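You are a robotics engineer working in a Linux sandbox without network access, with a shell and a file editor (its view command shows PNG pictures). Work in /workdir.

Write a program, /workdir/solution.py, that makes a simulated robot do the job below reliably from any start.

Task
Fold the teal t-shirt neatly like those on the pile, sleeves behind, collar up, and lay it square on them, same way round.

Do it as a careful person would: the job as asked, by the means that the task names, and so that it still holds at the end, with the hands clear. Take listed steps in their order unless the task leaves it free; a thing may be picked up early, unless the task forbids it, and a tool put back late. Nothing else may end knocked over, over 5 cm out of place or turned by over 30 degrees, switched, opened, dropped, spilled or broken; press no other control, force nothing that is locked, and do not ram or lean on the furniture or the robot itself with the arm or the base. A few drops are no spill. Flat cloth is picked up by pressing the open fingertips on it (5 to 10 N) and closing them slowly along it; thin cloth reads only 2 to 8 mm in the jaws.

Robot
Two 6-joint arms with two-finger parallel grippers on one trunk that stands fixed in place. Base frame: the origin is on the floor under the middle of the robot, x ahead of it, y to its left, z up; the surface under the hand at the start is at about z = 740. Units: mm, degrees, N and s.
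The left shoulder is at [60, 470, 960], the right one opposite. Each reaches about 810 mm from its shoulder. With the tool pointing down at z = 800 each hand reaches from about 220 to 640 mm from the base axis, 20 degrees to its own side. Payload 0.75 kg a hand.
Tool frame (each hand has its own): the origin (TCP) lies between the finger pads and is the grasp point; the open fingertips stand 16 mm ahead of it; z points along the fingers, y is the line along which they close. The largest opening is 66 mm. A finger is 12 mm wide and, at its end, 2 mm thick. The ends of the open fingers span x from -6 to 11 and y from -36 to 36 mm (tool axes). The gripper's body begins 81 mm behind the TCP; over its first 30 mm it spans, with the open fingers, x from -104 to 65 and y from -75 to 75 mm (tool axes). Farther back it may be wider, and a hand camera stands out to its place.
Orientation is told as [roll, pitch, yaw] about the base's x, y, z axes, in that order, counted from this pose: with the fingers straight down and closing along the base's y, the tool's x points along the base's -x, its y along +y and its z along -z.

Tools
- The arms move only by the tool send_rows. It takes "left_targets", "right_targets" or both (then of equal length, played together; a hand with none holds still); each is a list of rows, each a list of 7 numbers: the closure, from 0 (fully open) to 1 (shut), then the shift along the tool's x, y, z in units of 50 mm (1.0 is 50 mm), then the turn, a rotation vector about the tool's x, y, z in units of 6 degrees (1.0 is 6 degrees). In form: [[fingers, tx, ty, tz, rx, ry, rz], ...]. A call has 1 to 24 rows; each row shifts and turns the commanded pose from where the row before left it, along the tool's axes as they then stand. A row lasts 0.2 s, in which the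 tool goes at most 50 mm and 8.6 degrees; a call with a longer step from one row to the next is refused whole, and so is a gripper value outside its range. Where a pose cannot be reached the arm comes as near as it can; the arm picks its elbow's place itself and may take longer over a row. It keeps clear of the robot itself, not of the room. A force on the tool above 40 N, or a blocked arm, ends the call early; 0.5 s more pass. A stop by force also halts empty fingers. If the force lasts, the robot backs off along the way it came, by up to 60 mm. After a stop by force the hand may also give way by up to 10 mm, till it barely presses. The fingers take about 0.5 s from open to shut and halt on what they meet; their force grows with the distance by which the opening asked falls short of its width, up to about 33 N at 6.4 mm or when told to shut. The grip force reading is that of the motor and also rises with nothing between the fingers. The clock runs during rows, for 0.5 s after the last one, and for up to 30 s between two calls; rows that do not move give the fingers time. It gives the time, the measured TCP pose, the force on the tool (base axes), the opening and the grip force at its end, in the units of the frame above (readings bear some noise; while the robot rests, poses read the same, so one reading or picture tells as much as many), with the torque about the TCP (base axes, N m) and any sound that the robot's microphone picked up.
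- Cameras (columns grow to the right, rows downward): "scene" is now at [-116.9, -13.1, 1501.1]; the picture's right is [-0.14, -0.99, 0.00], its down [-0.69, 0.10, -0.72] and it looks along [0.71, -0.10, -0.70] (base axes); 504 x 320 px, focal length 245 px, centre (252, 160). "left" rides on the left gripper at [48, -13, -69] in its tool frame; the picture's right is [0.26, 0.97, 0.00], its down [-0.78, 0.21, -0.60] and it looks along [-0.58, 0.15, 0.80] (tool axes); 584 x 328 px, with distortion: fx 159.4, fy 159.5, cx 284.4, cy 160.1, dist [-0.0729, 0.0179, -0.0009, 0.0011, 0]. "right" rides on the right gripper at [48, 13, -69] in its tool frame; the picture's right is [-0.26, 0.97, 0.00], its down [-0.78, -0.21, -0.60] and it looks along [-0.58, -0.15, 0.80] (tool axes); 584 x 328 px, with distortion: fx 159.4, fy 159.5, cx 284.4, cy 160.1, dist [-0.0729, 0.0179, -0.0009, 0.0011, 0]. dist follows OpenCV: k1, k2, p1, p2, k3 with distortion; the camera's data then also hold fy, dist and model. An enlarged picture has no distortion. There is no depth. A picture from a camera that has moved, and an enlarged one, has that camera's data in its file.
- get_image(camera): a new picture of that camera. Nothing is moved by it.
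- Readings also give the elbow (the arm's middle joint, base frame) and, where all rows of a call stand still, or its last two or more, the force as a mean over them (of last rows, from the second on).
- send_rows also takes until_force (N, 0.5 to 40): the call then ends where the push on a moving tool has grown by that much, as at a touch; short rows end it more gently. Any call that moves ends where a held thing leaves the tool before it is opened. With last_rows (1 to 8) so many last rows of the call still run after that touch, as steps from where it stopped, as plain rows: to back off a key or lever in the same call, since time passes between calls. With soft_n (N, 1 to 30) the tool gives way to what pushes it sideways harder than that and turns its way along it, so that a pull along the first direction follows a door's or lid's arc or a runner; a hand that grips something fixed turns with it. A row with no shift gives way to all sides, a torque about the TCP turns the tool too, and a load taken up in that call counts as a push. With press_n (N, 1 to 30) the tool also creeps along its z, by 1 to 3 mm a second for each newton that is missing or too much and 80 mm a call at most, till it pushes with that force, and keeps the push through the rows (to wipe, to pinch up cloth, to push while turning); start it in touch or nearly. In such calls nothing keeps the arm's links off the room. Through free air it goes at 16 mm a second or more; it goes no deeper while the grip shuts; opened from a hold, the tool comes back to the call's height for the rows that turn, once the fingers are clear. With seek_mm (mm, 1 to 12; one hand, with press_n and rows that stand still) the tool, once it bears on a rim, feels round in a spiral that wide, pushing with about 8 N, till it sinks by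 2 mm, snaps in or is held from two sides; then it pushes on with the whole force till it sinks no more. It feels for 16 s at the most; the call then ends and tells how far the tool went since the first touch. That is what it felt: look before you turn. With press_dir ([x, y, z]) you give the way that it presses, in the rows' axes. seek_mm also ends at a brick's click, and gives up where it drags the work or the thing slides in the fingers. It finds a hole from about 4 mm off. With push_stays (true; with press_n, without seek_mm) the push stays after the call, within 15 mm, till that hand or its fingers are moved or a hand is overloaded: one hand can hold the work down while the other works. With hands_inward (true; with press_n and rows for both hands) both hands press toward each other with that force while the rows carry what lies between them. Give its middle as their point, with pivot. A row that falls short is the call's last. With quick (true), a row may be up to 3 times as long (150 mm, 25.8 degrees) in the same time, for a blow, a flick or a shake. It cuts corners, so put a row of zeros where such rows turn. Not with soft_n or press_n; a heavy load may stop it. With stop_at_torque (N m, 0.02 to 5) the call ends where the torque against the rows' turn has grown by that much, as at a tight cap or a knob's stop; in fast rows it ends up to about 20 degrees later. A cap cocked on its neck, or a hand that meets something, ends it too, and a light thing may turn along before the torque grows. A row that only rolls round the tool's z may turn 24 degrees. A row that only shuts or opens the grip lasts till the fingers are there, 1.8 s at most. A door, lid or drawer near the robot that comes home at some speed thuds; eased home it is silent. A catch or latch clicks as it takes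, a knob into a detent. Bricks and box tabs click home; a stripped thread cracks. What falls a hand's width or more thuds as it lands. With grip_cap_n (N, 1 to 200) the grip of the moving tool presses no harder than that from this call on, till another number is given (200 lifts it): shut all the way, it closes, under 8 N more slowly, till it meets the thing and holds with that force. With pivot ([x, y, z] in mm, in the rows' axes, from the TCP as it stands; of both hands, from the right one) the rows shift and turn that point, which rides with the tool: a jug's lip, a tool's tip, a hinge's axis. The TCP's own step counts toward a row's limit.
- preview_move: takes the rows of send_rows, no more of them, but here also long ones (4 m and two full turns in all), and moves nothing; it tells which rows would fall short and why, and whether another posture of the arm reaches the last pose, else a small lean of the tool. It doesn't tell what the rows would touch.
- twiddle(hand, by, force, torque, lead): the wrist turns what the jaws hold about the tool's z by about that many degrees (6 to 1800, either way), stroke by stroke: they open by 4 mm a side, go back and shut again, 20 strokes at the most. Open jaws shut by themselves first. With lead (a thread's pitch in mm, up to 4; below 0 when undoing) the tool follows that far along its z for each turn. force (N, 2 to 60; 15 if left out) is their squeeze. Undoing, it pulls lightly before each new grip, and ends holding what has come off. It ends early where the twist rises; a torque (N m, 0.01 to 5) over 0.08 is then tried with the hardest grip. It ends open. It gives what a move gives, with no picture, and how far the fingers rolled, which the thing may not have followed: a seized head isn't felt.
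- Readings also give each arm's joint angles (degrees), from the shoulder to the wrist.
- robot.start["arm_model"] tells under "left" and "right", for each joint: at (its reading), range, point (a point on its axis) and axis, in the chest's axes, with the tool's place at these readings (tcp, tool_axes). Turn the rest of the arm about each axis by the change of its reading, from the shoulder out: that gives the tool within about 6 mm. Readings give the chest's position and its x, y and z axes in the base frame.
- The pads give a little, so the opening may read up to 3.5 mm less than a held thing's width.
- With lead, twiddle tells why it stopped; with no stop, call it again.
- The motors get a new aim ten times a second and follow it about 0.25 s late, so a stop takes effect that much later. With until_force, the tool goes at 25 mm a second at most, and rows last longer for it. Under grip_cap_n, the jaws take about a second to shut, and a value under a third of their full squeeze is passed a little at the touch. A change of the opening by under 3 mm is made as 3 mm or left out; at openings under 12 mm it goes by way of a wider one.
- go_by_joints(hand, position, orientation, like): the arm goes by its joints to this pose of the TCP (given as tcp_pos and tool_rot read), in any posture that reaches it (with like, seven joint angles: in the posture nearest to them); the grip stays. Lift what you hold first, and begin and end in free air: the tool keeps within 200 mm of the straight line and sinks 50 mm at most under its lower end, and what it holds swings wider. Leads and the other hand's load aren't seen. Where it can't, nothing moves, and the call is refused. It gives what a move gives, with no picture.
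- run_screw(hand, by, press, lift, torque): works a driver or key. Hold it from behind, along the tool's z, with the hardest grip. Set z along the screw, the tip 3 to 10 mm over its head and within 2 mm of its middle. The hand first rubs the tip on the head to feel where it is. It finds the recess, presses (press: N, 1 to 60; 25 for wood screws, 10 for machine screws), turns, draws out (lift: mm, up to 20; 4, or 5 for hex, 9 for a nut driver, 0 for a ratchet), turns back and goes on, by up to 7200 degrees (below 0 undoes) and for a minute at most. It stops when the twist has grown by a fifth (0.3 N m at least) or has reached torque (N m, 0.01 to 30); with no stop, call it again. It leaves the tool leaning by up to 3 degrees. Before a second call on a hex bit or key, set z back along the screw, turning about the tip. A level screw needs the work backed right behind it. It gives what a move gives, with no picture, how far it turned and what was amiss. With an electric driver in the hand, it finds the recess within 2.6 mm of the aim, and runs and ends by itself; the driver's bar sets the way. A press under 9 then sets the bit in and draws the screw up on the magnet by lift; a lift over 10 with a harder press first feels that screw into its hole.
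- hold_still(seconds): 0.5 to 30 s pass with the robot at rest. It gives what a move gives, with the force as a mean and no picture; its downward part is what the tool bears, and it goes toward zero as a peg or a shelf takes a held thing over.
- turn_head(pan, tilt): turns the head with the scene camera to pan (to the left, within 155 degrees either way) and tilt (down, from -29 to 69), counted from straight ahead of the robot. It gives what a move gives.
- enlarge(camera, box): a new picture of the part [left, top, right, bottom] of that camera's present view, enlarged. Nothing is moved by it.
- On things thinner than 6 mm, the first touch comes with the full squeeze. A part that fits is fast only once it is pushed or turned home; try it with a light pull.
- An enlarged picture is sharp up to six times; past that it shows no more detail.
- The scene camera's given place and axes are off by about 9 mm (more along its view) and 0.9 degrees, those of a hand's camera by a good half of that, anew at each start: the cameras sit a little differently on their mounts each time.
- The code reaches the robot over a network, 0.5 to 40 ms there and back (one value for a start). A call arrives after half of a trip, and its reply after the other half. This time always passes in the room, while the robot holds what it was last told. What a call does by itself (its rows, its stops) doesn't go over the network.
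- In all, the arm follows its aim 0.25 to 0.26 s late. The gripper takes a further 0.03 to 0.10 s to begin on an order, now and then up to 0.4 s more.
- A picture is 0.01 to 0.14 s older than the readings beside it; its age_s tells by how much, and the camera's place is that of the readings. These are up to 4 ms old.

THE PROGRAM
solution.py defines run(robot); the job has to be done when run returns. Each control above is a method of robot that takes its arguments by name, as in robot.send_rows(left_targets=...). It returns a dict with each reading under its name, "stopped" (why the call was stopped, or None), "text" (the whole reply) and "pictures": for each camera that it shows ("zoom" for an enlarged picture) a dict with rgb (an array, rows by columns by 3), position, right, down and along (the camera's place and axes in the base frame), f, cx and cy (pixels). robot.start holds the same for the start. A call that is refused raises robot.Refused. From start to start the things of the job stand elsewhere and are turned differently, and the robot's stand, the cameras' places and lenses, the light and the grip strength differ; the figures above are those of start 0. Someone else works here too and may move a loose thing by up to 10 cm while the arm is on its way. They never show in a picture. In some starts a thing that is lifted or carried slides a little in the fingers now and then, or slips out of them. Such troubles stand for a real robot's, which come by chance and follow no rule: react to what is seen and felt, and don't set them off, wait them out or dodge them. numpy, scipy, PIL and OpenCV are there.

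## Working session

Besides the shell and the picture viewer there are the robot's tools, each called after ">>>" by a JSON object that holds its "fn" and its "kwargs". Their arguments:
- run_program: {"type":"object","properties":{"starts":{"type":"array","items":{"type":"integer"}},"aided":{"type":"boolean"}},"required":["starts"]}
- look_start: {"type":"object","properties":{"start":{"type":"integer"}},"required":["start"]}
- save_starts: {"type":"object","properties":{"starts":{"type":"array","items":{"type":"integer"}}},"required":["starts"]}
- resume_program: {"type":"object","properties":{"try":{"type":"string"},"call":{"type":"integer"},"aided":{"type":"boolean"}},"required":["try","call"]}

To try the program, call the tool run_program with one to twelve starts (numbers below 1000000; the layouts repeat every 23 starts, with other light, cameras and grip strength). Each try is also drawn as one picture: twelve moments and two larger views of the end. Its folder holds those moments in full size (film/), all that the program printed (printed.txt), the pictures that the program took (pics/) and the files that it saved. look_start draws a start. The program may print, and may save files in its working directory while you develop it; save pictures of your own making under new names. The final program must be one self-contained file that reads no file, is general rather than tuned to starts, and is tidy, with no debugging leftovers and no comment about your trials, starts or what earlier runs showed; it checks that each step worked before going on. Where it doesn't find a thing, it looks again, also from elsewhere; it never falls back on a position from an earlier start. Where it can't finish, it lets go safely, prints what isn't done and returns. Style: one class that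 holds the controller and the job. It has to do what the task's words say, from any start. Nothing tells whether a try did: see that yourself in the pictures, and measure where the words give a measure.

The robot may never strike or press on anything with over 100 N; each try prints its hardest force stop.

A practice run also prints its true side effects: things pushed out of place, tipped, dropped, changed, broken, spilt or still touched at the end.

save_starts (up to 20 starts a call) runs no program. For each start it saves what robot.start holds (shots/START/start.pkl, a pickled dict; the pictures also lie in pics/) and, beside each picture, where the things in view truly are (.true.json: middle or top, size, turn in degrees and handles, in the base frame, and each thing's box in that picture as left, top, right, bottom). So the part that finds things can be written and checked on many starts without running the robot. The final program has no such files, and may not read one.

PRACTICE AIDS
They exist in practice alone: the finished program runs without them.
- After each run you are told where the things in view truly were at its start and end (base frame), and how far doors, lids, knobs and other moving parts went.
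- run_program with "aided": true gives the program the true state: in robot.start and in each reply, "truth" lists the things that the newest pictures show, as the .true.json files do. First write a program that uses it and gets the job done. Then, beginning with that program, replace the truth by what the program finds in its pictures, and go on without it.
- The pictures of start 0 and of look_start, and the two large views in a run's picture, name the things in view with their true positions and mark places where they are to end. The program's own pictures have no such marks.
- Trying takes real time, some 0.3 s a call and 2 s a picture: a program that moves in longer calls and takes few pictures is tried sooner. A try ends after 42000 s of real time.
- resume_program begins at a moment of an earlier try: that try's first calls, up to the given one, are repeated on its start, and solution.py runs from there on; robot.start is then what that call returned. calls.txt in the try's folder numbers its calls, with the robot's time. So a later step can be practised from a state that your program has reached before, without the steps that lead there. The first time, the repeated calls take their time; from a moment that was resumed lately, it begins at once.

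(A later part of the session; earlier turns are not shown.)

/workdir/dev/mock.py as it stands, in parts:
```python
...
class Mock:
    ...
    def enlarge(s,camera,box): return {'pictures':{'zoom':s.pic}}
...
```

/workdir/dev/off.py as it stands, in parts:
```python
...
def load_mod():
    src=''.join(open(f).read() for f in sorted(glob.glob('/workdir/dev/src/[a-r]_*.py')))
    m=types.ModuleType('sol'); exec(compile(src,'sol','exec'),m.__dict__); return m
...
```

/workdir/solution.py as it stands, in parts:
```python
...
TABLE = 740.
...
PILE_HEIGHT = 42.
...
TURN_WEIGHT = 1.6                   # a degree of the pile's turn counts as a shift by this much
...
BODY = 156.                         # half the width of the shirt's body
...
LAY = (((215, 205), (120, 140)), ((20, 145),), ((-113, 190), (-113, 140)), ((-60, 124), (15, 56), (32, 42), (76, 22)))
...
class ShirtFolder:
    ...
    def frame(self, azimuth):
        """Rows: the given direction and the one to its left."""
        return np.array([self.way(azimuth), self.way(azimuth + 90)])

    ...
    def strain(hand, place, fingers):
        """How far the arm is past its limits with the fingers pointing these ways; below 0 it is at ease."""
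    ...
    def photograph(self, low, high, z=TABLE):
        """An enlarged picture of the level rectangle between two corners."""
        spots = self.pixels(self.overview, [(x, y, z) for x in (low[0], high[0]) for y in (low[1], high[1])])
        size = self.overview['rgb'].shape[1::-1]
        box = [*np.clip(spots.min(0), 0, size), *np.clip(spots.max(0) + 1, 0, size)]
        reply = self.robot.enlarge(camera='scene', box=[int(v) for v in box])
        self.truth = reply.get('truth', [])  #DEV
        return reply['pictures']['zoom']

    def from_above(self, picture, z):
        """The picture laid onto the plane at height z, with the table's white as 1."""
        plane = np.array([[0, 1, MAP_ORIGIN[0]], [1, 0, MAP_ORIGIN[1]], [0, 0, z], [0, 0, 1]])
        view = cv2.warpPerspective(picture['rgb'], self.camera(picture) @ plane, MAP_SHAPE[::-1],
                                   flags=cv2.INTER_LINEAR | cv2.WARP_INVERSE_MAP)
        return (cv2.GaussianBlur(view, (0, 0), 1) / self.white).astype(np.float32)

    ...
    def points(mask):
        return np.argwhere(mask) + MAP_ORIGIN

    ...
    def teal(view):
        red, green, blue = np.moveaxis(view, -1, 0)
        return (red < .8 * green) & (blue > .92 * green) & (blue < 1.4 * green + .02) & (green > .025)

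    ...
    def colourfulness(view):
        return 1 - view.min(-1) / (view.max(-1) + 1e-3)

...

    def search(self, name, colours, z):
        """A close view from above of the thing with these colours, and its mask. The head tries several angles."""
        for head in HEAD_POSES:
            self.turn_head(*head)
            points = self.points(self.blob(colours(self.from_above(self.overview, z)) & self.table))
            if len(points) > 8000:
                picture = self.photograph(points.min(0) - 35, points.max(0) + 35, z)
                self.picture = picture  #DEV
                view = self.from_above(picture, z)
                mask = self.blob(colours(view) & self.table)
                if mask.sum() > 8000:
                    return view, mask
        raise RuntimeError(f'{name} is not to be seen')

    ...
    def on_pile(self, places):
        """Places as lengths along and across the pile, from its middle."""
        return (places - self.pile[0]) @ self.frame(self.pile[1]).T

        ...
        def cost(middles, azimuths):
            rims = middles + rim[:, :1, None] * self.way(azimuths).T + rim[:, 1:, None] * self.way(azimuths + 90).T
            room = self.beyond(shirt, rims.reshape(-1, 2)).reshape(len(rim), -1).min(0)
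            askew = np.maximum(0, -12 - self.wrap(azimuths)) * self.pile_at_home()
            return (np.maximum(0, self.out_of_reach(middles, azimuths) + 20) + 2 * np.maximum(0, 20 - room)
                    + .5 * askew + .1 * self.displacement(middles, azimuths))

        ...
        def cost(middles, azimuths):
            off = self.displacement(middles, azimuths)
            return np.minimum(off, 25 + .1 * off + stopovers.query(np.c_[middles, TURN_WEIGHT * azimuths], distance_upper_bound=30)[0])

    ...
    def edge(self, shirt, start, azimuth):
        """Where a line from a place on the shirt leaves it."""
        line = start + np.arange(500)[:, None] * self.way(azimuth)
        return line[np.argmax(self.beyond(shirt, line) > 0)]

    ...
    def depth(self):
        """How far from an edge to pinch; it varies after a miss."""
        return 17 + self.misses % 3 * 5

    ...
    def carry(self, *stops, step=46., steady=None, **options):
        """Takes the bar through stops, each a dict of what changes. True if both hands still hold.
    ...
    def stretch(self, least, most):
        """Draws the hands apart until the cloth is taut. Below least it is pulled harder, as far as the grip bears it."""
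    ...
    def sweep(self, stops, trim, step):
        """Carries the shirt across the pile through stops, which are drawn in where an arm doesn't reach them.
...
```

View /workdir/runs/047_start227/film.png

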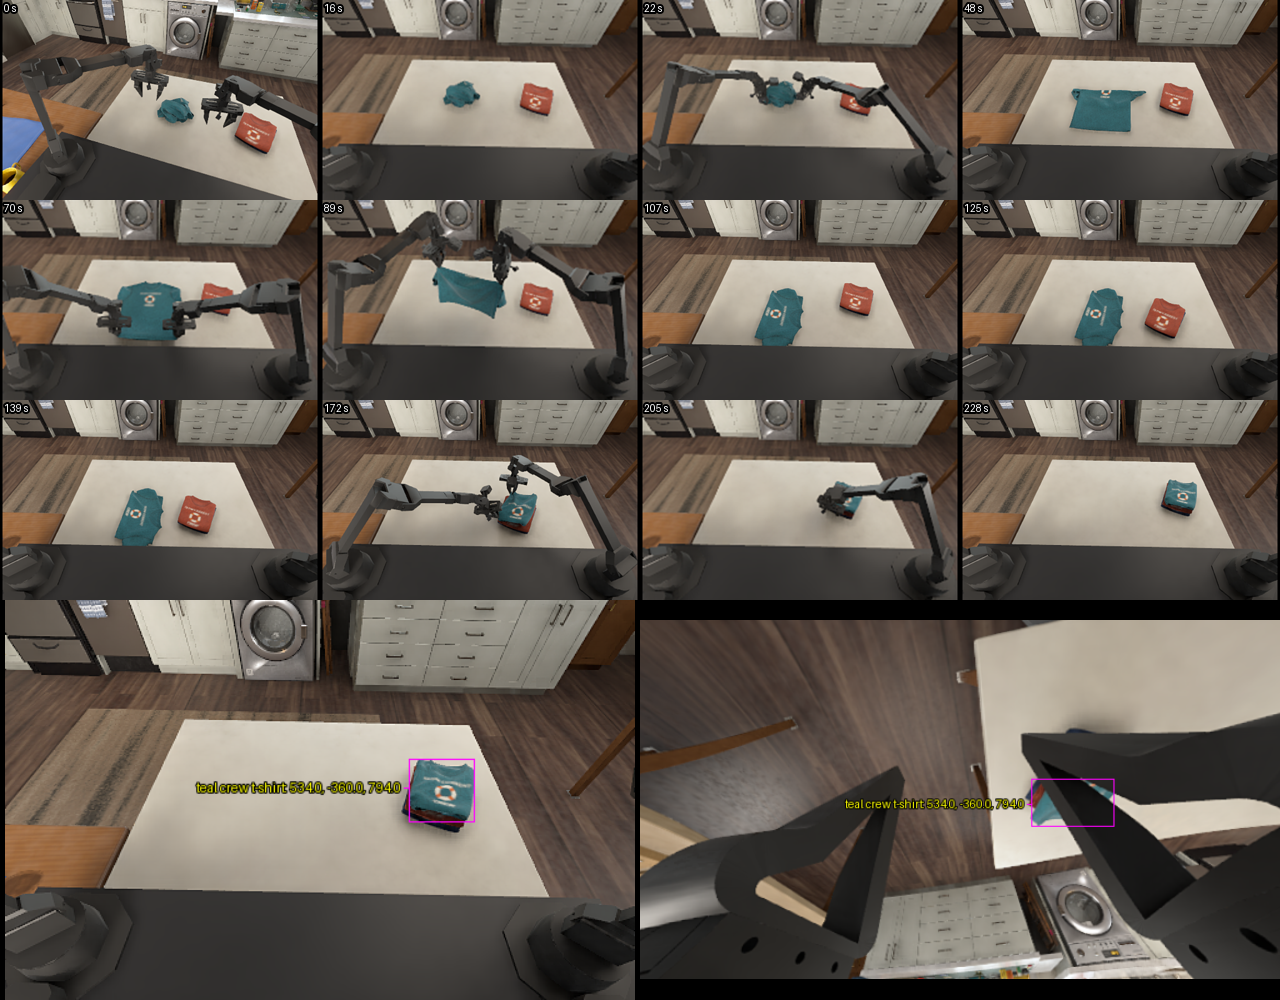

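```bash
cd /workdir && cat > dev/final.py <<'E'
import glob,re
s=''.join(open(f).read() for f in sorted(glob.glob('/workdir/dev/src/[a-r]_*.py')))
s=''.join(l for l in s.splitlines(True) if not l.rstrip().endswith('#DEV'))
s=re.sub(r'\n{3,}(?= )','\n\n',s)
for a,b in (("""        reply = self.robot.enlarge(camera='scene', box=[int(v) for v in box])
        return reply['pictures']['zoom']
""","""        return self.robot.enlarge(camera='scene', box=[int(v) for v in box])['pictures']['zoom']
"""),
("""                picture = self.photograph(points.min(0) - 35, points.max(0) + 35, z)
                view = self.from_above(picture, z)
""","""                view = self.from_above(self.photograph(points.min(0) - 35, points.max(0) + 35, z), z)
""")):
    assert s.count(a)==1,a; s=s.replace(a,b)
open('/workdir/solution.py','w').write(s); print(s.count('\n'),'lines')
E
python3 dev/final.py; python3 -m py_compile solution.py; python3 -m pyflakes solution.py 2>&1 | head; grep -nE "DEV|truth|open\(|pickle|time|log\(|print\(|\bstart|trial|earlier|run[s ]" solution.py; awk '{ if (length>135) print FILENAME": "FNR": "length }' solution.py
python3 - <<'E'
import ast,re
s=open('/workdir/solution.py').read(); t=ast.parse(s)
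names=[n.targets[0].id for n in t.body if isinstance(n,ast.Assign)]
print('unused consts',[n for n in names if len(re.findall(r'\b'+n+r'\b',s))<2])
c=[n for n in t.body if isinstance(n,ast.ClassDef)]
print(len(c),'class; unused methods',[f.name for f in c[0].body if isinstance(f,ast.FunctionDef) and not re.search(r'\.'+f.name+r'\b',s)])
print('attrs',{a:len(re.findall(r'self\.'+a+r'\b',s)) for a in set(re.findall(r'self\.(\w+) = ',s))})
print('longest',sorted([(f.end_lineno-f.lineno+1,f.name) for f in c[0].body if isinstance(f,ast.FunctionDef)])[-6:])
E
```

```text
1017 lines
python3.13: No module named pyflakes
63:        self.reply = robot.start
327:        raise RuntimeError(f'{name} is not to be seen')
393:            pushing, starting = self.can_push(arc.contacts, arc.headings, shirt)
395:            allowed = np.logical_and.accumulate(pushing) & starting[0] & reversible
475:            raise RuntimeError('the pile cannot be brought within reach of both hands')
484:            pushing, starting = self.can_push(arc.opposite, arc.headings + 180, shirt)
485:            places.append(np.c_[arc.middles, TURN_WEIGHT * arc.turns][np.logical_and.accumulate(pushing) & starting])
512:    def edge(self, shirt, start, azimuth):
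514:        line = start + np.arange(500)[:, None] * self.way(azimuth)
595:        shade = np.log(cv2.GaussianBlur(packet.view[..., 2], (0, 0), 2) + 1e-3)
976:        raise RuntimeError('the t-shirt could not be folded')
1008:        except (RuntimeError, ValueError, self.robot.Refused) as trouble:
1010:            with suppress(RuntimeError, ValueError, self.robot.Refused):
1017:            print('Not done:', what)
solution.py: 186: 139
solution.py: 534: 136
solution.py: 546: 138
solution.py: 611: 136
solution.py: 843: 147
solution.py: 885: 140
solution.py: 901: 144
unused consts []
1 class; unused methods ['__init__']
attrs {'overview': 7, 'ends': 11, 'reply': 10, 'yaw': 4, 'white': 6, 'home': 8, 'mount': 3, 'near': 7, 'misses': 3, 'kinds': 3, 'robot': 9, 'head': 3, 'pile': 30, 'opening': 7, 'table': 7, 'aim': 39}
longest [(22, 'fit'), (23, 'calibrate'), (27, 'push'), (29, 'fold_onto_pile'), (29, 'move'), (38, 'pairs')]
```

```bash
cd /workdir && awk '{ if (length>120) print FNR": "length": "$0 }' solution.py
```

```text
169: 126:         raised = {h: self.pose(h, np.maximum(self.aim[h][0], [-np.inf, -np.inf, TABLE + 150]), self.aim[h][1]) for h in hands}
174: 130:                     self.reply = self.robot.go_by_joints(hand=h, position=(PARK[h] + [0, 0, TIP]).tolist(), orientation=[0, 0, 0])
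186: 139:         self.move({h: (place + lag[h] + [0, 0, 7 + 14 * np.linalg.norm(axes[:2, 2])], axes) for h, (place, axes) in poses.items()}, rows=3)
285: 122:         near = cv2.circle(np.zeros(image.shape[:2], np.uint8), np.round(expected).astype(int), int(60 * scale), 1, -1) > 0
302: 124:             cost = (np.linalg.norm(grid * [1, SIDE[h]] - wish, axis=1) + 20 * np.maximum(0, 50 - self.holds(room, backdrop))
307: 129:             self.move({h: self.pose(h, spot, self.tool(self.azimuth(spot - eye), 3)) for h, spot in zip(HANDS, pair)}, opening=0)
338: 132:         view, pile = self.search('the pile', lambda view: (self.colourfulness(view) > .35) & ~self.teal(view) & (view.max(-1) > .2),
363: 121:         """Whether the right hand has reach and room at each place, and at the one behind it where it would come down."""
399: 124:                 best = costs[last], (arc.contacts[:last + 1], arc.headings[:last + 1], (arc.middles[last], arc.turns[last]))
415: 132:         self.touch_down({hand: level_jaws(np.append(contacts[0] - STAND_OFF * self.way(headings[0]), TABLE), headings[0])}, JAWS, 2)
420: 122:                 self.move(self.shifted([hand], [0, 0, -3]), rows=5, press_n=2, press_dir=(-self.aim[hand][1][2]).tolist())
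479: 132:         """Pushes the pile back to where it lay, if need be by way of a place that is one push from there. True if it was pushed."""
490: 135:             return np.minimum(off, 25 + .1 * off + stopovers.query(np.c_[middles, TURN_WEIGHT * azimuths], distance_upper_bound=30)[0])
502: 123:         printed = (view[..., 0] > 1.9 * np.median(view[..., 0][mask])) & (view[..., 0] > .75 * view[..., 1]) & (inside > 6)
534: 136:         guesses = [[*(shirt.points.mean(0) - (COLLAR + end) / 2 * self.way(azimuth)), azimuth, end] for azimuth in range(-180, 180, 30)]
535: 134:         best = min((least_squares(misfit, guess, loss='soft_l1', f_scale=6, x_scale=[1, 1, .3, 1], max_nfev=25) for guess in guesses),
538: 128:         return SimpleNamespace(origin=best[:2], azimuth=self.wrap(best[2]), end=best[3], worst=errors.max(), mean=errors.mean())
543: 122:         proud = (cv2.distanceTransform((shirt.distance > -radius).astype(np.uint8), cv2.DIST_L2, 5) - radius) * shirt.mask
546: 138:         return np.array([[*np.average(self.points(patch), 0, proud[patch] ** 2), proud[patch].max()] for patch in patches]).reshape(-1, 3)
567: 122:         """How far the bulk of one side of a rectangle of points lies from the origin, and how far its outermost point."""
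569: 125:         return np.median([outward[np.abs(sideways - step) < 5].max(initial=0) for step in range(-70, 71, 10)]), outward.max()
597: 121:         uneven = np.abs(shade - cv2.GaussianBlur(shade, (0, 0), 6))[plain][self.on_pile(self.points(plain))[:, 1] < left]
611: 136:                   'its front is not in the middle on top': len(printed) < 2800 or np.abs(printed.mean(0) - middle + [25, 0]).max() > 21}
662: 121:         self.move({h: self.pose(h, place - 50 * axes[:, 2] + [0, 0, 25], axes) for h, (place, axes) in self.aim.items()})
679: 132:             change = np.array([stop.get(name, value) for name, value in zip(('x', 'y', 'z', 'azimuth', 'half', 'rise'), now)]) - now
684: 122:                 places = {h: [x, y, z + sag[h]] + SIDE[h] * np.append(half * self.way(azimuth), -rise / 2) for h in HANDS}
685: 123:                 legs.append(self.steady_poses(places, azimuth, *steady) if steady else self.upright_poses(places, azimuth))
693: 135:             poses = {h: self.pose(h, places[h], self.tilt(azimuth, -SIDE[h] * lean) @ self.tool(azimuth + self.yaw[h])) for h in HANDS}
699: 122:         """Poses for both hands that keep near one lean, along and across the bar, so that the held edge isn't twisted."""
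705: 129:             cost = cost[:, 0] + 500 * self.strain(hand, places[hand], axes[..., 2]).clip(0) + 200 * (TABLE + 70 - lowest).clip(0)
716: 122:         """Draws the hands apart until the cloth is taut. Below least it is pulled harder, as far as the grip bears it."""
777: 129:         if straight and abs(np.linalg.norm(hem[0] - hem[1]) - 2 * BODY) < 40 + 40 * shirt.front_up and len(shirt.points) > 68000:
786: 133:             for end, tip in [*itertools.product(self.ends, free), *itertools.product(self.ends, [np.mean(self.ends, 0) - [150, 0]])]:
793: 135:             yield {h: tips[np.argmax(SIDE[h] * tips[:, 1] - .35 * tips[:, 0] + 2 * tips[:, 2].clip(0, 25)), :2] for h in HANDS}, 'tips'
828: 125:         if self.carry({'x': 400, 'z': TABLE + 220}, raised) and self.stretch(*((130, 149) if 'hem' in kind else (210, 260))):
843: 147:                 and self.carry({'z': TABLE + drop + 5}, {'x': last - 35 * ahead, 'z': TABLE + 30}, {'x': last, 'z': TABLE + 10, 'half': half - 6}))
855: 123:         """Takes the shirt a step nearer to lying smooth, front up and collar far, never by the same hold twice running."""
881: 123:         if not (shirt.front_up and abs(flat.azimuth) < 20 and flat.mean < 5.5 and flat.worst < 22 and flat.end < HEM + 18):
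885: 140:         places = {h: self.edge(shirt, below, flat.azimuth + 90 * SIDE[h]) + 30 * ahead - (self.depth() + 1) * SIDE[h] * left for h in HANDS}
900: 126:         """Poses at both ends of the left fold line; None unless the shirt lies neatly halved with its collar to the right."""
901: 144:         if not (shirt.front_up and abs(halved.azimuth + 98) < 22 and halved.mean < 4.5 and halved.worst < 22 and abs(halved.end - HALVED) < 20):
916: 124:             return self.pile[0] + (trim.shift + np.stack(np.broadcast_arrays(along, across), -1)) @ self.frame(self.pile[1])
944: 127:             held = held and self.sweep([*approach, (250, 295)], trim, 46) and all(self.sweep(stops, trim, 30) for stops in LAY)
```

```bash
cd /workdir && cp solution.py /tmp/before.py && cat > /tmp/wrap.py <<'E'
import glob,io,tokenize
L=open('/tmp/before.py').read().split('\n')
def brk(n,*marks):
    line=L[n-1]; out=[]; stack=[]
    cur=line
    for m in marks:
        i=cur.rindex(m); head=cur[:i].rstrip(); q=None
        for j,ch in enumerate(head):
            if q: q=None if ch==q else q
            elif ch in '\'"': q=ch
            elif ch in '([{': stack.append(j+1)
            elif ch in ')]}': stack.pop()
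        out.append(head); cur=' '*stack[-1]+cur[i:]
    return line,'\n'.join(out+[cur])
def doc(n,t): return L[n-1],'        """'+t+'"""'
R=[brk(169,'for h in'),brk(174,'orientation'),brk(186,'for h, ('),brk(285,'np.round(expected)'),brk(302,'+ 20 *'),brk(307,'for h, spot'),
 doc(363,'Whether the right hand has reach and room at each place, and behind it where it would come down.'),
 brk(399,'(arc.middles[last]'),brk(415,'headings[0])}'),brk(420,'press_dir'),
 doc(479,'Pushes the pile back to where it lay. True if it was pushed.\n\n        If need be it goes by way of a place that is one push from there.\n        '),
 brk(534,'for azimuth in'),brk(535,'for guess in'),brk(538,'worst='),brk(546,'for patch in'),
 doc(567,'How far from the origin one side of a rectangle of points lies: its bulk, and its outermost point.'),
 brk(569,'for step in'),brk(662,'for h, ('),brk(679,'for name, value'),brk(684,'for h in'),brk(685,'else self'),brk(693,'for h in'),
 doc(699,"Poses for both hands that keep near one lean, along and across the bar, so as not to twist the held edge."),
 doc(716,"Draws the hands apart until the cloth is taut. Below least it is pulled harder, if the grip bears it."),
 brk(786,'*itertools.product(self.ends, [np'),brk(793,'for h in'),brk(843,"{'x': last, "),
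 doc(855,"Takes the shirt a step nearer to lying smooth, front up and collar far, by a hold unlike the last."),
 brk(881,'and flat.mean'),brk(885,'- (self.depth()'),
 doc(900,"Poses at both ends of the left fold line; None unless the shirt lies neatly halved, collar to the right."),
 brk(901,'and halved.mean')]
def raw(n,t): R.append((L[n-1],t))
raw(338,"""        def colours(view):
            return (self.colourfulness(view) > .35) & ~self.teal(view) & (view.max(-1) > .2)

        view, pile = self.search('the pile', colours,""")
raw(490,"""            detour = stopovers.query(np.c_[middles, TURN_WEIGHT * azimuths], distance_upper_bound=30)[0]
            return np.minimum(off, 25 + .1 * off + detour)""")
raw(502,"""        red, green = view[..., 0], view[..., 1]
        printed = (red > 1.9 * np.median(red[mask])) & (red > .75 * green) & (inside > 6)""")
raw(543,"""        from_core = cv2.distanceTransform((shirt.distance > -radius).astype(np.uint8), cv2.DIST_L2, 5)
        proud = (from_core - radius) * shirt.mask""")
raw(597,"""        counted = self.on_pile(self.points(plain))[:, 1] < left
        uneven = np.abs(shade - cv2.GaussianBlur(shade, (0, 0), 6))[plain][counted]""")
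raw(611,"""                  'its front is not in the middle on top':
                      len(printed) < 2800 or np.abs(printed.mean(0) - middle + [25, 0]).max() > 21}""")
raw(705,"""            cost = (cost[:, 0] + 500 * self.strain(hand, places[hand], axes[..., 2]).clip(0)
                    + 200 * (TABLE + 70 - lowest).clip(0))""")
raw(777,"""        hem_wide = abs(np.linalg.norm(hem[0] - hem[1]) - 2 * BODY) < 40 + 40 * shirt.front_up
        if straight and hem_wide and len(shirt.points) > 68000:""")
raw(828,"""        least, most = (130, 149) if 'hem' in kind else (210, 260)
        if self.carry({'x': 400, 'z': TABLE + 220}, raised) and self.stretch(least, most):""")
raw(916,"""            offset = trim.shift + np.stack(np.broadcast_arrays(along, across), -1)
            return self.pile[0] + offset @ self.frame(self.pile[1])""")
raw(944,"""            held = (held and self.sweep([*approach, (250, 295)], trim, 46)
                    and all(self.sweep(stops, trim, 30) for stops in LAY))""")
R.append(("colours,\n                                 TABLE + PILE_HEIGHT - 9)","colours, TABLE + PILE_HEIGHT - 9)"))
F={f:open(f).read() for f in glob.glob('/workdir/dev/src/*.py')}
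for a,b in R:
    hit=[f for f in F if a in F[f]]; assert len(hit)==1 and F[hit[0]].count(a)==1,a
    F[hit[0]]=F[hit[0]].replace(a,b)
for f,s in F.items(): open(f,'w').write(s)
E
python3 /tmp/wrap.py && python3 dev/final.py && awk '{ if (length>120) print FNR": "length": "$0 }' solution.py; python3 - <<'E'
import ast,difflib
a,b=(ast.unparse(ast.parse(open(f).read())).split('\n') for f in ('/tmp/before.py','/workdir/solution.py'))
print('\n'.join(l[:190] for l in difflib.unified_diff(a,b,n=0,lineterm='') if l[0] in '+-'))
E
diff /tmp/before.py solution.py | grep '^>' | cut -c3-
```

```text
1057 lines
--- 
+++ 
-        view, pile = self.search('the pile', lambda view: (self.colourfulness(view) > 0.35) & ~self.teal(view) & (view.max(-1) > 0.2), TABLE + PILE_HEIGHT - 9)
+
+        def colours(view):
+            return (self.colourfulness(view) > 0.35) & ~self.teal(view) & (view.max(-1) > 0.2)
+        view, pile = self.search('the pile', colours, TABLE + PILE_HEIGHT - 9)
-        """Whether the right hand has reach and room at each place, and at the one behind it where it would come down."""
+        """Whether the right hand has reach and room at each place, and behind it where it would come down."""
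-        """Pushes the pile back to where it lay, if need be by way of a place that is one push from there. True if it was pushed."""
+        """Pushes the pile back to where it lay. True if it was pushed.
+
+        If need be it goes by way of a place that is one push from there.
+        """
-            return np.minimum(off, 25 + 0.1 * off + stopovers.query(np.c_[middles, TURN_WEIGHT * azimuths], distance_upper_bound=30)[0])
+            detour = stopovers.query(np.c_[middles, TURN_WEIGHT * azimuths], distance_upper_bound=30)[0]
+            return np.minimum(off, 25 + 0.1 * off + detour)
-        printed = (view[..., 0] > 1.9 * np.median(view[..., 0][mask])) & (view[..., 0] > 0.75 * view[..., 1]) & (inside > 6)
+        red, green = (view[..., 0], view[..., 1])
+        printed = (red > 1.9 * np.median(red[mask])) & (red > 0.75 * green) & (inside > 6)
-        proud = (cv2.distanceTransform((shirt.distance > -radius).astype(np.uint8), cv2.DIST_L2, 5) - radius) * shirt.mask
+        from_core = cv2.distanceTransform((shirt.distance > -radius).astype(np.uint8), cv2.DIST_L2, 5)
+        proud = (from_core - radius) * shirt.mask
-        """How far the bulk of one side of a rectangle of points lies from the origin, and how far its outermost point."""
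+        """How far from the origin one side of a rectangle of points lies: its bulk, and its outermost point."""
-        uneven = np.abs(shade - cv2.GaussianBlur(shade, (0, 0), 6))[plain][self.on_pile(self.points(plain))[:, 1] < left]
+        counted = self.on_pile(self.points(plain))[:, 1] < left
+        uneven = np.abs(shade - cv2.GaussianBlur(shade, (0, 0), 6))[plain][counted]
-        """Poses for both hands that keep near one lean, along and across the bar, so that the held edge isn't twisted."""
+        """Poses for both hands that keep near one lean, along and across the bar, so as not to twist the held edge."""
-        """Draws the hands apart until the cloth is taut. Below least it is pulled harder, as far as the grip bears it."""
+        """Draws the hands apart until the cloth is taut. Below least it is pulled harder, if the grip bears it."""
-        if straight and abs(np.linalg.norm(hem[0] - hem[1]) - 2 * BODY) < 40 + 40 * shirt.front_up and (len(shirt.points) > 68000):
+        hem_wide = abs(np.linalg.norm(hem[0] - hem[1]) - 2 * BODY) < 40 + 40 * shirt.front_up
+        if straight and hem_wide and (len(shirt.points) > 68000):
-        if self.carry({'x': 400, 'z': TABLE + 220}, raised) and self.stretch(*((130, 149) if 'hem' in kind else (210, 260))):
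+        least, most = (130, 149) if 'hem' in kind else (210, 260)
+        if self.carry({'x': 400, 'z': TABLE + 220}, raised) and self.stretch(least, most):
-        """Takes the shirt a step nearer to lying smooth, front up and collar far, never by the same hold twice running."""
+        """Takes the shirt a step nearer to lying smooth, front up and collar far, by a hold unlike the last."""
-        """Poses at both ends of the left fold line; None unless the shirt lies neatly halved with its collar to the right."""
+        """Poses at both ends of the left fold line; None unless the shirt lies neatly halved, collar to the right."""
-            return self.pile[0] + (trim.shift + np.stack(np.broadcast_arrays(along, across), -1)) @ self.frame(self.pile[1])
+            offset = trim.shift + np.stack(np.broadcast_arrays(along, across), -1)
+            return self.pile[0] + offset @ self.frame(self.pile[1])
        raised = {h: self.pose(h, np.maximum(self.aim[h][0], [-np.inf, -np.inf, TABLE + 150]), self.aim[h][1])
                  for h in hands}
                    self.reply = self.robot.go_by_joints(hand=h, position=(PARK[h] + [0, 0, TIP]).tolist(),
                                                         orientation=[0, 0, 0])
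        self.move({h: (place + lag[h] + [0, 0, 7 + 14 * np.linalg.norm(axes[:2, 2])], axes)
                   for h, (place, axes) in poses.items()}, rows=3)
        near = cv2.circle(np.zeros(image.shape[:2], np.uint8),
                          np.round(expected).astype(int), int(60 * scale), 1, -1) > 0
            cost = (np.linalg.norm(grid * [1, SIDE[h]] - wish, axis=1)
                    + 20 * np.maximum(0, 50 - self.holds(room, backdrop))
            self.move({h: self.pose(h, spot, self.tool(self.azimuth(spot - eye), 3))
                       for h, spot in zip(HANDS, pair)}, opening=0)
        def colours(view):
            return (self.colourfulness(view) > .35) & ~self.teal(view) & (view.max(-1) > .2)

        view, pile = self.search('the pile', colours, TABLE + PILE_HEIGHT - 9)
        """Whether the right hand has reach and room at each place, and behind it where it would come down."""
                best = costs[last], (arc.contacts[:last + 1], arc.headings[:last + 1],
                                     (arc.middles[last], arc.turns[last]))
        self.touch_down({hand: level_jaws(np.append(contacts[0] - STAND_OFF * self.way(headings[0]), TABLE),
                                          headings[0])}, JAWS, 2)
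                self.move(self.shifted([hand], [0, 0, -3]), rows=5, press_n=2,
                          press_dir=(-self.aim[hand][1][2]).tolist())
        """Pushes the pile back to where it lay. True if it was pushed.

        If need be it goes by way of a place that is one push from there.
        """
            detour = stopovers.query(np.c_[middles, TURN_WEIGHT * azimuths], distance_upper_bound=30)[0]
            return np.minimum(off, 25 + .1 * off + detour)
        red, green = view[..., 0], view[..., 1]
        printed = (red > 1.9 * np.median(red[mask])) & (red > .75 * green) & (inside > 6)
        guesses = [[*(shirt.points.mean(0) - (COLLAR + end) / 2 * self.way(azimuth)), azimuth, end]
                   for azimuth in range(-180, 180, 30)]
        best = min((least_squares(misfit, guess, loss='soft_l1', f_scale=6, x_scale=[1, 1, .3, 1], max_nfev=25)
                    for guess in guesses),
        return SimpleNamespace(origin=best[:2], azimuth=self.wrap(best[2]), end=best[3],
                               worst=errors.max(), mean=errors.mean())
        from_core = cv2.distanceTransform((shirt.distance > -radius).astype(np.uint8), cv2.DIST_L2, 5)
        proud = (from_core - radius) * shirt.mask
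        return np.array([[*np.average(self.points(patch), 0, proud[patch] ** 2), proud[patch].max()]
                         for patch in patches]).reshape(-1, 3)
        """How far from the origin one side of a rectangle of points lies: its bulk, and its outermost point."""
        return np.median([outward[np.abs(sideways - step) < 5].max(initial=0)
                          for step in range(-70, 71, 10)]), outward.max()
        counted = self.on_pile(self.points(plain))[:, 1] < left
        uneven = np.abs(shade - cv2.GaussianBlur(shade, (0, 0), 6))[plain][counted]
                  'its front is not in the middle on top':
                      len(printed) < 2800 or np.abs(printed.mean(0) - middle + [25, 0]).max() > 21}
        self.move({h: self.pose(h, place - 50 * axes[:, 2] + [0, 0, 25], axes)
                   for h, (place, axes) in self.aim.items()})
            change = np.array([stop.get(name, value)
                               for name, value in zip(('x', 'y', 'z', 'azimuth', 'half', 'rise'), now)]) - now
                places = {h: [x, y, z + sag[h]] + SIDE[h] * np.append(half * self.way(azimuth), -rise / 2)
                          for h in HANDS}
                legs.append(self.steady_poses(places, azimuth, *steady) if steady
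                            else self.upright_poses(places, azimuth))
            poses = {h: self.pose(h, places[h], self.tilt(azimuth, -SIDE[h] * lean) @ self.tool(azimuth + self.yaw[h]))
                     for h in HANDS}
        """Poses for both hands that keep near one lean, along and across the bar, so as not to twist the held edge."""
            cost = (cost[:, 0] + 500 * self.strain(hand, places[hand], axes[..., 2]).clip(0)
                    + 200 * (TABLE + 70 - lowest).clip(0))
        """Draws the hands apart until the cloth is taut. Below least it is pulled harder, if the grip bears it."""
        hem_wide = abs(np.linalg.norm(hem[0] - hem[1]) - 2 * BODY) < 40 + 40 * shirt.front_up
        if straight and hem_wide and len(shirt.points) > 68000:
            for end, tip in [*itertools.product(self.ends, free),
                             *itertools.product(self.ends, [np.mean(self.ends, 0) - [150, 0]])]:
            yield {h: tips[np.argmax(SIDE[h] * tips[:, 1] - .35 * tips[:, 0] + 2 * tips[:, 2].clip(0, 25)), :2]
                   for h in HANDS}, 'tips'
        least, most = (130, 149) if 'hem' in kind else (210, 260)
        if self.carry({'x': 400, 'z': TABLE + 220}, raised) and self.stretch(least, most):
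                and self.carry({'z': TABLE + drop + 5}, {'x': last - 35 * ahead, 'z': TABLE + 30},
                               {'x': last, 'z': TABLE + 10, 'half': half - 6}))
        """Takes the shirt a step nearer to lying smooth, front up and collar far, by a hold unlike the last."""
        if not (shirt.front_up and abs(flat.azimuth) < 20
                and flat.mean < 5.5 and flat.worst < 22 and flat.end < HEM + 18):
        places = {h: self.edge(shirt, below, flat.azimuth + 90 * SIDE[h]) + 30 * ahead
                  - (self.depth() + 1) * SIDE[h] * left for h in HANDS}
        """Poses at both ends of the left fold line; None unless the shirt lies neatly halved, collar to the right."""
        if not (shirt.front_up and abs(halved.azimuth + 98) < 22
                and halved.mean < 4.5 and halved.worst < 22 and abs(halved.end - HALVED) < 20):
            offset = trim.shift + np.stack(np.broadcast_arrays(along, across), -1)
            return self.pile[0] + offset @ self.frame(self.pile[1])
            held = (held and self.sweep([*approach, (250, 295)], trim, 46)
                    and all(self.sweep(stops, trim, 30) for stops in LAY))
```

```bash
cd /workdir && cp -r dev/src dev/src_048 && cp solution.py dev/final_048.py && md5sum solution.py
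```

```text
e84fe02fe766b06d10c62f7a723a793c  solution.py
```

>>> {"fn": "run_program", "kwargs": {"starts": [2301,2303,2306,2309,2312,2314,2315,2317,2319,2321,2322,2310]}}

```text
start 2301: the program ran to its end; ended at 182 s after 130 calls; force stops 1, the hardest at 42 N; side effects: none; picture: runs/048_start2301/film.png
truly, at the start (base frame, mm): teal crew t-shirt middle [426.0, 18.0, 768.0], its own corners (two of the hem, then the upper outer ends) [[361.0, 27.0, 742.0], [400.0, -55.0, 742.0], [434.0, -78.0, 741.0], [371.0, 94.0, 741.0]], the middle of its top edge [527.0, 10.0, 742.0], 20% lying open; folded red crew t-shirt middle [323.0, -269.0, 771.0], turned -105.0 degrees; folded blue crew t-shirt middle [330.0, -280.0, 750.0], turned -108.0 degrees
truly, at the end (base frame, mm): teal crew t-shirt middle [322.0, -261.0, 793.0], its own corners (two of the hem, then the upper outer ends) [[426.0, -271.0, 787.0], [414.0, -310.0, 783.0], [354.0, -218.0, 783.0], [334.0, -311.0, 792.0]], the middle of its top edge [430.0, -291.0, 787.0], 27% lying open

start 2303: the program ran to its end; ended at 189 s after 131 calls; force stops 0; side effects: none; picture: runs/048_start2303/film.png
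truly, at the start (base frame, mm): teal crew t-shirt middle [345.0, 20.0, 768.0], its own corners (two of the hem, then the upper outer ends) [[280.0, 32.0, 742.0], [317.0, -52.0, 742.0], [350.0, -76.0, 741.0], [293.0, 98.0, 741.0]], the middle of its top edge [446.0, 10.0, 742.0], 21% lying open; folded red crew t-shirt middle [407.0, -271.0, 771.0], turned -69.0 degrees; folded blue crew t-shirt middle [420.0, -273.0, 750.0], turned -72.0 degrees
truly, at the end (base frame, mm): teal crew t-shirt middle [401.0, -278.0, 794.0], its own corners (two of the hem, then the upper outer ends) [[484.0, -186.0, 792.0], [473.0, -258.0, 783.0], [379.0, -244.0, 782.0], [455.0, -287.0, 796.0]], the middle of its top edge [514.0, -241.0, 785.0], 29% lying open

start 2306: the program ran to its end; ended at 194 s after 138 calls; force stops 0; side effects: none; picture: runs/048_start2306/film.png
truly, at the start (base frame, mm): teal crew t-shirt middle [325.0, 105.0, 768.0], its own corners (two of the hem, then the upper outer ends) [[267.0, 136.0, 742.0], [277.0, 45.0, 742.0], [301.0, 11.0, 741.0], [299.0, 195.0, 741.0]], the middle of its top edge [419.0, 64.0, 742.0], 20% lying open; folded red crew t-shirt middle [446.0, -388.0, 771.0], turned -72.0 degrees; folded blue crew t-shirt middle [459.0, -388.0, 750.0], turned -74.0 degrees
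truly, at the end (base frame, mm): teal crew t-shirt middle [438.0, -389.0, 792.0], its own corners (two of the hem, then the upper outer ends) [[534.0, -319.0, 783.0], [541.0, -385.0, 783.0], [429.0, -356.0, 783.0], [487.0, -409.0, 790.0]], the middle of its top edge [541.0, -345.0, 788.0], 29% lying open; folded red crew t-shirt middle [440.0, -393.0, 771.0], turned -70.0 degrees; folded blue crew t-shirt middle [452.0, -391.0, 750.0], turned -71.0 degrees

start 2309: the program ran to its end; ended at 197 s after 138 calls; force stops 0; side effects: none; picture: runs/048_start2309/film.png
truly, at the start (base frame, mm): teal crew t-shirt middle [484.0, 153.0, 768.0], its own corners (two of the hem, then the upper outer ends) [[420.0, 167.0, 742.0], [452.0, 82.0, 742.0], [485.0, 56.0, 741.0], [436.0, 233.0, 741.0]], the middle of its top edge [585.0, 137.0, 742.0], 20% lying open; folded red crew t-shirt middle [391.0, -245.0, 771.0], turned -83.0 degrees; folded blue crew t-shirt middle [404.0, -248.0, 750.0], turned -86.0 degrees
truly, at the end (base frame, mm): teal crew t-shirt middle [394.0, -247.0, 795.0], its own corners (two of the hem, then the upper outer ends) [[491.0, -186.0, 783.0], [457.0, -241.0, 794.0], [404.0, -183.0, 782.0], [438.0, -278.0, 794.0]], the middle of its top edge [513.0, -246.0, 780.0], 27% lying open

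start 2312: the program ran to its end; ended at 192 s after 137 calls; force stops 0; side effects: none; picture: runs/048_start2312/film.png
truly, at the start (base frame, mm): teal crew t-shirt middle [439.0, 64.0, 768.0], its own corners (two of the hem, then the upper outer ends) [[374.0, 65.0, 742.0], [424.0, -11.0, 742.0], [461.0, -30.0, 741.0], [375.0, 132.0, 741.0]], the middle of its top edge [541.0, 71.0, 742.0], 20% lying open; folded red crew t-shirt middle [327.0, -251.0, 771.0], turned -80.0 degrees; folded blue crew t-shirt middle [341.0, -251.0, 750.0], turned -83.0 degrees
truly, at the end (base frame, mm): teal crew t-shirt middle [322.0, -256.0, 794.0], its own corners (two of the hem, then the upper outer ends) [[419.0, -203.0, 783.0], [409.0, -233.0, 783.0], [345.0, -178.0, 783.0], [346.0, -308.0, 795.0]], the middle of its top edge [430.0, -227.0, 785.0], 25% lying open

start 2314: the program ran to its end; ended at 152 s after 102 calls; force stops 0; side effects: none; picture: runs/048_start2314/film.png
truly, at the start (base frame, mm): teal crew t-shirt middle [368.0, 125.0, 768.0], its own corners (two of the hem, then the upper outer ends) [[313.0, 161.0, 742.0], [314.0, 70.0, 742.0], [335.0, 34.0, 741.0], [351.0, 217.0, 741.0]], the middle of its top edge [457.0, 75.0, 742.0], 20% lying open; folded red crew t-shirt middle [355.0, -246.0, 771.0], turned -119.0 degrees; folded blue crew t-shirt middle [359.0, -253.0, 750.0], turned -121.0 degrees
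truly, at the end (base frame, mm): teal crew t-shirt middle [350.0, -245.0, 794.0], its own corners (two of the hem, then the upper outer ends) [[468.0, -276.0, 783.0], [416.0, -324.0, 783.0], [373.0, -230.0, 783.0], [352.0, -293.0, 794.0]], the middle of its top edge [442.0, -297.0, 787.0], 29% lying open

start 2315: the program ran to its end; ended at 188 s after 131 calls; force stops 0; side effects: none; picture: runs/048_start2315/film.png
truly, at the start (base frame, mm): teal crew t-shirt middle [349.0, 147.0, 768.0], its own corners (two of the hem, then the upper outer ends) [[284.0, 142.0, 742.0], [340.0, 70.0, 742.0], [378.0, 54.0, 741.0], [280.0, 209.0, 741.0]], the middle of its top edge [450.0, 161.0, 742.0], 21% lying open; folded red crew t-shirt middle [420.0, -285.0, 771.0], turned -60.0 degrees; folded blue crew t-shirt middle [432.0, -290.0, 750.0], turned -63.0 degrees
truly, at the end (base frame, mm): teal crew t-shirt middle [416.0, -285.0, 794.0], its own corners (two of the hem, then the upper outer ends) [[490.0, -211.0, 783.0], [490.0, -247.0, 784.0], [407.0, -222.0, 783.0], [462.0, -308.0, 793.0]], the middle of its top edge [518.0, -229.0, 782.0], 28% lying open

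start 2317: the program ran to its end; ended at 207 s after 139 calls; force stops 0; side effects: none; picture: runs/048_start2317/film.png
truly, at the start (base frame, mm): teal crew t-shirt middle [381.0, 117.0, 768.0], its own corners (two of the hem, then the upper outer ends) [[319.0, 137.0, 742.0], [344.0, 49.0, 742.0], [374.0, 21.0, 741.0], [340.0, 201.0, 741.0]], the middle of its top edge [480.0, 94.0, 742.0], 20% lying open; folded red crew t-shirt middle [469.0, -318.0, 771.0], turned -77.0 degrees; folded blue crew t-shirt middle [483.0, -317.0, 750.0], turned -80.0 degrees
truly, at the end (base frame, mm): teal crew t-shirt middle [472.0, -333.0, 793.0], its own corners (two of the hem, then the upper outer ends) [[558.0, -283.0, 783.0], [573.0, -323.0, 783.0], [481.0, -286.0, 783.0], [501.0, -355.0, 791.0]], the middle of its top edge [576.0, -293.0, 784.0], 29% lying open

start 2319: the program ran to its end; ended at 189 s after 129 calls; force stops 0; side effects: none; picture: runs/048_start2319/film.png
truly, at the start (base frame, mm): teal crew t-shirt middle [427.0, 85.0, 768.0], its own corners (two of the hem, then the upper outer ends) [[362.0, 82.0, 742.0], [417.0, 8.0, 742.0], [454.0, -8.0, 741.0], [359.0, 149.0, 741.0]], the middle of its top edge [528.0, 97.0, 742.0], 20% lying open; folded red crew t-shirt middle [470.0, -212.0, 771.0], turned -72.0 degrees; folded blue crew t-shirt middle [483.0, -212.0, 750.0], turned -75.0 degrees
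truly, at the end (base frame, mm): teal crew t-shirt middle [477.0, -184.0, 792.0], its own corners (two of the hem, then the upper outer ends) [[565.0, -120.0, 783.0], [578.0, -187.0, 783.0], [478.0, -147.0, 783.0], [528.0, -197.0, 787.0]], the middle of its top edge [582.0, -145.0, 786.0], 30% lying open

start 2321: the program ran to its end; ended at 186 s after 130 calls; force stops 0; side effects: none; picture: runs/048_start2321/film.png
truly, at the start (base frame, mm): teal crew t-shirt middle [365.0, 136.0, 768.0], its own corners (two of the hem, then the upper outer ends) [[300.0, 142.0, 742.0], [345.0, 61.0, 742.0], [380.0, 41.0, 741.0], [306.0, 209.0, 741.0]], the middle of its top edge [467.0, 135.0, 742.0], 21% lying open; folded red crew t-shirt middle [351.0, -275.0, 771.0], turned -73.0 degrees; folded blue crew t-shirt middle [364.0, -274.0, 750.0], turned -76.0 degrees
truly, at the end (base frame, mm): teal crew t-shirt middle [359.0, -269.0, 793.0], its own corners (two of the hem, then the upper outer ends) [[435.0, -224.0, 783.0], [451.0, -263.0, 785.0], [383.0, -205.0, 783.0], [397.0, -310.0, 793.0]], the middle of its top edge [464.0, -228.0, 776.0], 28% lying open

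start 2322: the program ran to its end; ended at 183 s after 131 calls; force stops 0; side effects: none; picture: runs/048_start2322/film.png
truly, at the start (base frame, mm): teal crew t-shirt middle [448.0, 80.0, 768.0], its own corners (two of the hem, then the upper outer ends) [[397.0, 121.0, 742.0], [388.0, 30.0, 742.0], [405.0, -7.0, 741.0], [440.0, 173.0, 741.0]], the middle of its top edge [531.0, 21.0, 742.0], 20% lying open; folded red crew t-shirt middle [425.0, -276.0, 771.0], turned -81.0 degrees; folded blue crew t-shirt middle [438.0, -277.0, 750.0], turned -84.0 degrees
truly, at the end (base frame, mm): teal crew t-shirt middle [426.0, -282.0, 793.0], its own corners (two of the hem, then the upper outer ends) [[523.0, -226.0, 783.0], [513.0, -274.0, 783.0], [430.0, -224.0, 783.0], [464.0, -314.0, 796.0]], the middle of its top edge [536.0, -265.0, 785.0], 27% lying open

start 2310: the program ran to its end; ended at 216 s after 159 calls; force stops 0; side effects: none; picture: runs/048_start2310/film.png
truly, at the start (base frame, mm): teal crew t-shirt middle [557.0, 186.0, 768.0], its own corners (two of the hem, then the upper outer ends) [[498.0, 214.0, 742.0], [511.0, 123.0, 742.0], [537.0, 91.0, 741.0], [527.0, 274.0, 741.0]], the middle of its top edge [652.0, 149.0, 742.0], 21% lying open; folded red crew t-shirt middle [542.0, -304.0, 771.0], turned -103.0 degrees; folded blue crew t-shirt middle [550.0, -317.0, 750.0], turned -105.0 degrees
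truly, at the end (base frame, mm): teal crew t-shirt middle [547.0, -290.0, 794.0], its own corners (two of the hem, then the upper outer ends) [[651.0, -296.0, 783.0], [624.0, -323.0, 783.0], [585.0, -233.0, 783.0], [571.0, -344.0, 795.0]], the middle of its top edge [648.0, -337.0, 784.0], 26% lying open; yellow wide-footed mug middle [3.0, 737.0, 772.0], turned 30.0 degrees
```

```bash
cd /workdir; wc -c runs/048_start*/printed.txt; ls runs/048_start2301/pics | tr '\n' ' '; echo; cut -c1-220 runs/048_start2301/calls.txt | grep -n -iE -B8 -A8 "stop|force.*4[0-9]" | head -60; cat runs/048_start2301/pics/*zoom.json | tail -1 | cut -c1-600
```

```text
0 runs/048_start2301/printed.txt
0 runs/048_start2303/printed.txt
0 runs/048_start2306/printed.txt
0 runs/048_start2309/printed.txt
0 runs/048_start2310/printed.txt
0 runs/048_start2312/printed.txt
0 runs/048_start2314/printed.txt
0 runs/048_start2315/printed.txt
0 runs/048_start2317/printed.txt
0 runs/048_start2319/printed.txt
0 runs/048_start2321/printed.txt
0 runs/048_start2322/printed.txt
0 total
000_left.json 000_left.png 000_right.json 000_right.png 000_scene.json 000_scene.png 006_scene.json 006_scene.png 008_zoom.json 008_zoom.png 009_zoom.json 009_zoom.png 011_zoom.json 011_zoom.png 012_zoom.json 012_zoom.png 015_zoom.json 015_zoom.png 016_zoom.json 016_zoom.png 021_scene.json 021_scene.png 022_zoom.json 022_zoom.png 023_scene.json 023_scene.png 024_zoom.json 024_zoom.png 025_scene.json 025_scene.png 026_zoom.json 026_zoom.png 046_scene.json 046_scene.png 047_zoom.json 047_zoom.png 048_scene.json 048_scene.png 049_zoom.json 049_zoom.png 069_scene.json 069_scene.png 070_zoom.json 070_zoom.png 089_scene.json 089_scene.png 090_zoom.json 090_zoom.png 091_scene.json 091_scene.png 092_zoom.json 092_zoom.png 105_scene.json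 105_scene.png 106_zoom.json 106_zoom.png 107_scene.json 107_scene.png 108_zoom.json 108_zoom.png 109_scene.json 109_scene.png 110_zoom.json 110_zoom.png 122_scene.json 122_scene.png 123_zoom.json 123_zoom.png 131_scene.json 131_scene.png 132_zoom.json 132_zoom.png 139_scene.json 139_scene.png 140_zoom.json 140_zoom.png 152_scene.json 152_scene.png 153_zoom.json 153_zoom.png 
{"position": [-121.8, -0.1, 1492.2], "right": [-0.0015, -1.0, 0.0], "down": [-0.7668, 0.0012, -0.6419], "along": [0.6419, -0.001, -0.7668], "f": 2556.2, "cx": 1359.6, "cy": 300.7, "age_s": 0.043}{"position": [-121.8, -0.1, 1492.2], "right": [-0.0015, -1.0, 0.0], "down": [-0.7668, 0.0012, -0.6419], "along": [0.6419, -0.001, -0.7668], "f": 2556.2, "cx": -832.2, "cy": 306.5, "age_s": 0.05}{"position": [-121.8, -0.1, 1492.2], "right": [-0.0015, -1.0, 0.0], "down": [-0.7668, 0.0012, -0.6419], "along": [0.6419, -0.001, -0.7668], "f": 2747.9, "cx": 1008.0, "cy": 355.3, "age_s": 0.028}{"position": [-1
```

```bash
cd /workdir && cut -c1-110 runs/048_start2301/calls.txt | awk '{printf "%s; ", $0}' | cut -c1-6000; echo; cat dev/lays.py | head -40
```

```text
1 3.4 s send_rows; 2 4.2 s go_by_joints; 3 4.9 s go_by_joints; 4 6.0 s turn_head; 5 6.0 s get_image; 6 8.6 s send_rows; 7 8.6 s enlarge; 8 8.6 s enlarge; 9 9.7 s send_rows; 10 9.7 s enlarge; 11 9.8 s enlarge; 12 11.1 s send_rows; 13 11.1 s enlarge; 14 11.1 s enlarge; 15 14.7 s send_rows; 16 15.4 s go_by_joints; 17 16.1 s go_by_joints; 18 16.1 s get_image; 19 16.3 s enlarge; 20 16.4 s get_image; 21 16.5 s enlarge; 22 16.7 s get_image; 23 16.8 s enlarge; 24 21.0 s send_rows; 25 22.1 s send_rows; 26 23.2 s send_rows; 27 24.4 s send_rows; 28 25.6 s send_rows; 29 28.7 s send_rows; 30 35.5 s send_rows; 31 37.0 s send_rows; 32 40.2 s send_rows; 33 41.5 s send_rows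; 34 42.4 s send_rows; 35 45.9 s send_rows; 36 46.6 s go_by_joints; 37 47.4 s go_by_joints; 38 47.4 s get_image; 39 47.4 s enlarge; 40 47.7 s get_image; 41 47.9 s enlarge; 42 52.0 s send_rows; 43 53.1 s send_rows; 44 54.2 s send_rows; 45 55.3 s send_rows; 46 56.5 s send_rows; 47 57.6 s send_rows; 48 60.4 s send_rows; 49 61.2 s send_rows; 50 63.7 s send_rows; 51 68.6 s send_rows; 52 69.9 s send_rows; 53 70.8 s send_rows; 54 74.3 s send_rows; 55 75.0 s go_by_joints; 56 75.8 s go_by_joints; 57 75.8 s get_image; 58 75.8 s enlarge; 59 79.6 s send_rows; 60 80.7 s send_rows; 61 81.8 s send_rows; 62 83.4 s send_rows; 63 84.5 s send_rows; 64 86.6 s send_rows; 65 88.5 s send_rows; 66 92.3 s send_rows; 67 96.0 s send_rows; 68 97.3 s send_rows; 69 98.2 s send_rows; 70 99.5 s send_rows; 71 102.0 s go_by_joints; 72 104.8 s go_by_joints; 73 104.8 s get_image; 74 104.8 s enlarge; 75 105.0 s get_image; 76 105.2 s enlarge; 77 108.5 s send_rows; 78 109.6 s send_rows; 79 110.7 s send_rows; 80 112.0 s send_rows; 81 114.2 s send_rows; 82 115.3 s send_rows; 83 116.0 s send_rows; 84 116.7 s send_rows; 85 119.8 s send_rows; 86 120.5 s go_by_joints; 87 120.5 s get_image; 88 120.6 s enlarge; 89 120.8 s get_image; 90 120.8 s enlarge; 91 121.1 s get_image; 92 121.2 s enlarge; 93 125.3 s send_rows; 94 126.4 s send_rows; 95 127.5 s send_rows; 96 128.6 s send_rows; 97 131.7 s send_rows; 98 132.9 s send_rows; 99 134.1 s send_rows; 100 136.6 s send_rows; 101 137.5 s send_rows; 102 137.5 s get_image; 103 137.6 s enlarge; 104 143.2 s send_rows; 105 144.3 s send_rows; 106 146.9 s send_rows; 107 148.2 s send_rows; 108 150.7 s send_rows; 109 153.2 s send_rows; 110 153.2 s get_image; 111 153.3 s enlarge; 112 159.3 s send_rows; 113 160.2 s send_rows; 114 165.1 s send_rows; 115 165.8 s go_by_joints; 116 166.6 s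 go_by_joints; 117 166.6 s get_image; 118 166.6 s enlarge; 119 170.3 s send_rows; 120 171.4 s send_rows; 121 172.6 s send_rows; 122 174.3 s send_rows; 123 175.7 s send_rows; 124 176.6 s send_rows; 125 177.3 s send_rows; 126 178.0 s send_rows; 127 181.3 s send_rows; 128 182.0 s go_by_joints; 129 182.0 s get_image; 130 182.1 s enlarge; 

import sys;sys.path.insert(0,'/workdir/dev')
from tests import *
def lays(run,s):
    d=f'/workdir/runs/{run}_start{s}'; L=open(d+'/log.txt').read().split('\n')
    for i,l in enumerate(L):
        m=re.search(r'\] pile (\[.*?\]) (\S+)',l)
        if m: pile=(np.array(ast.literal_eval(m[1])),float(m[2]))
        if '] packet' in l and ('] inhold' in L[i+1] or '] faults' in L[i+1]):
            yield ('held' if 'inhold' in L[i+1] else 'free'),f"{d}/look{int(L[i-1].split()[3]):02d}.pkl",pile
def starts(run): return sorted(int(d.split('start')[1]) for d in glob.glob(f'/workdir/runs/{run}_start*'))
if __name__=='__main__':
    ims=[]
    for s in (sys.argv[2].split(',') if len(sys.argv)>2 and sys.argv[2]!='all' else starts(sys.argv[1])):
        for name,fn,pile in lays(sys.argv[1],s):
            if len(sys.argv)>3 and name!=sys.argv[3]: continue
            im=aligned(fn,pile,320); cv2.putText(im,f'{s} {name}',(3,24),0,.9,(0,0,255),2); ims.append(im)
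    n=4 if len(ims)<=12 else 7; mont(ims,cols=n,w=min(400,1900//n))
```

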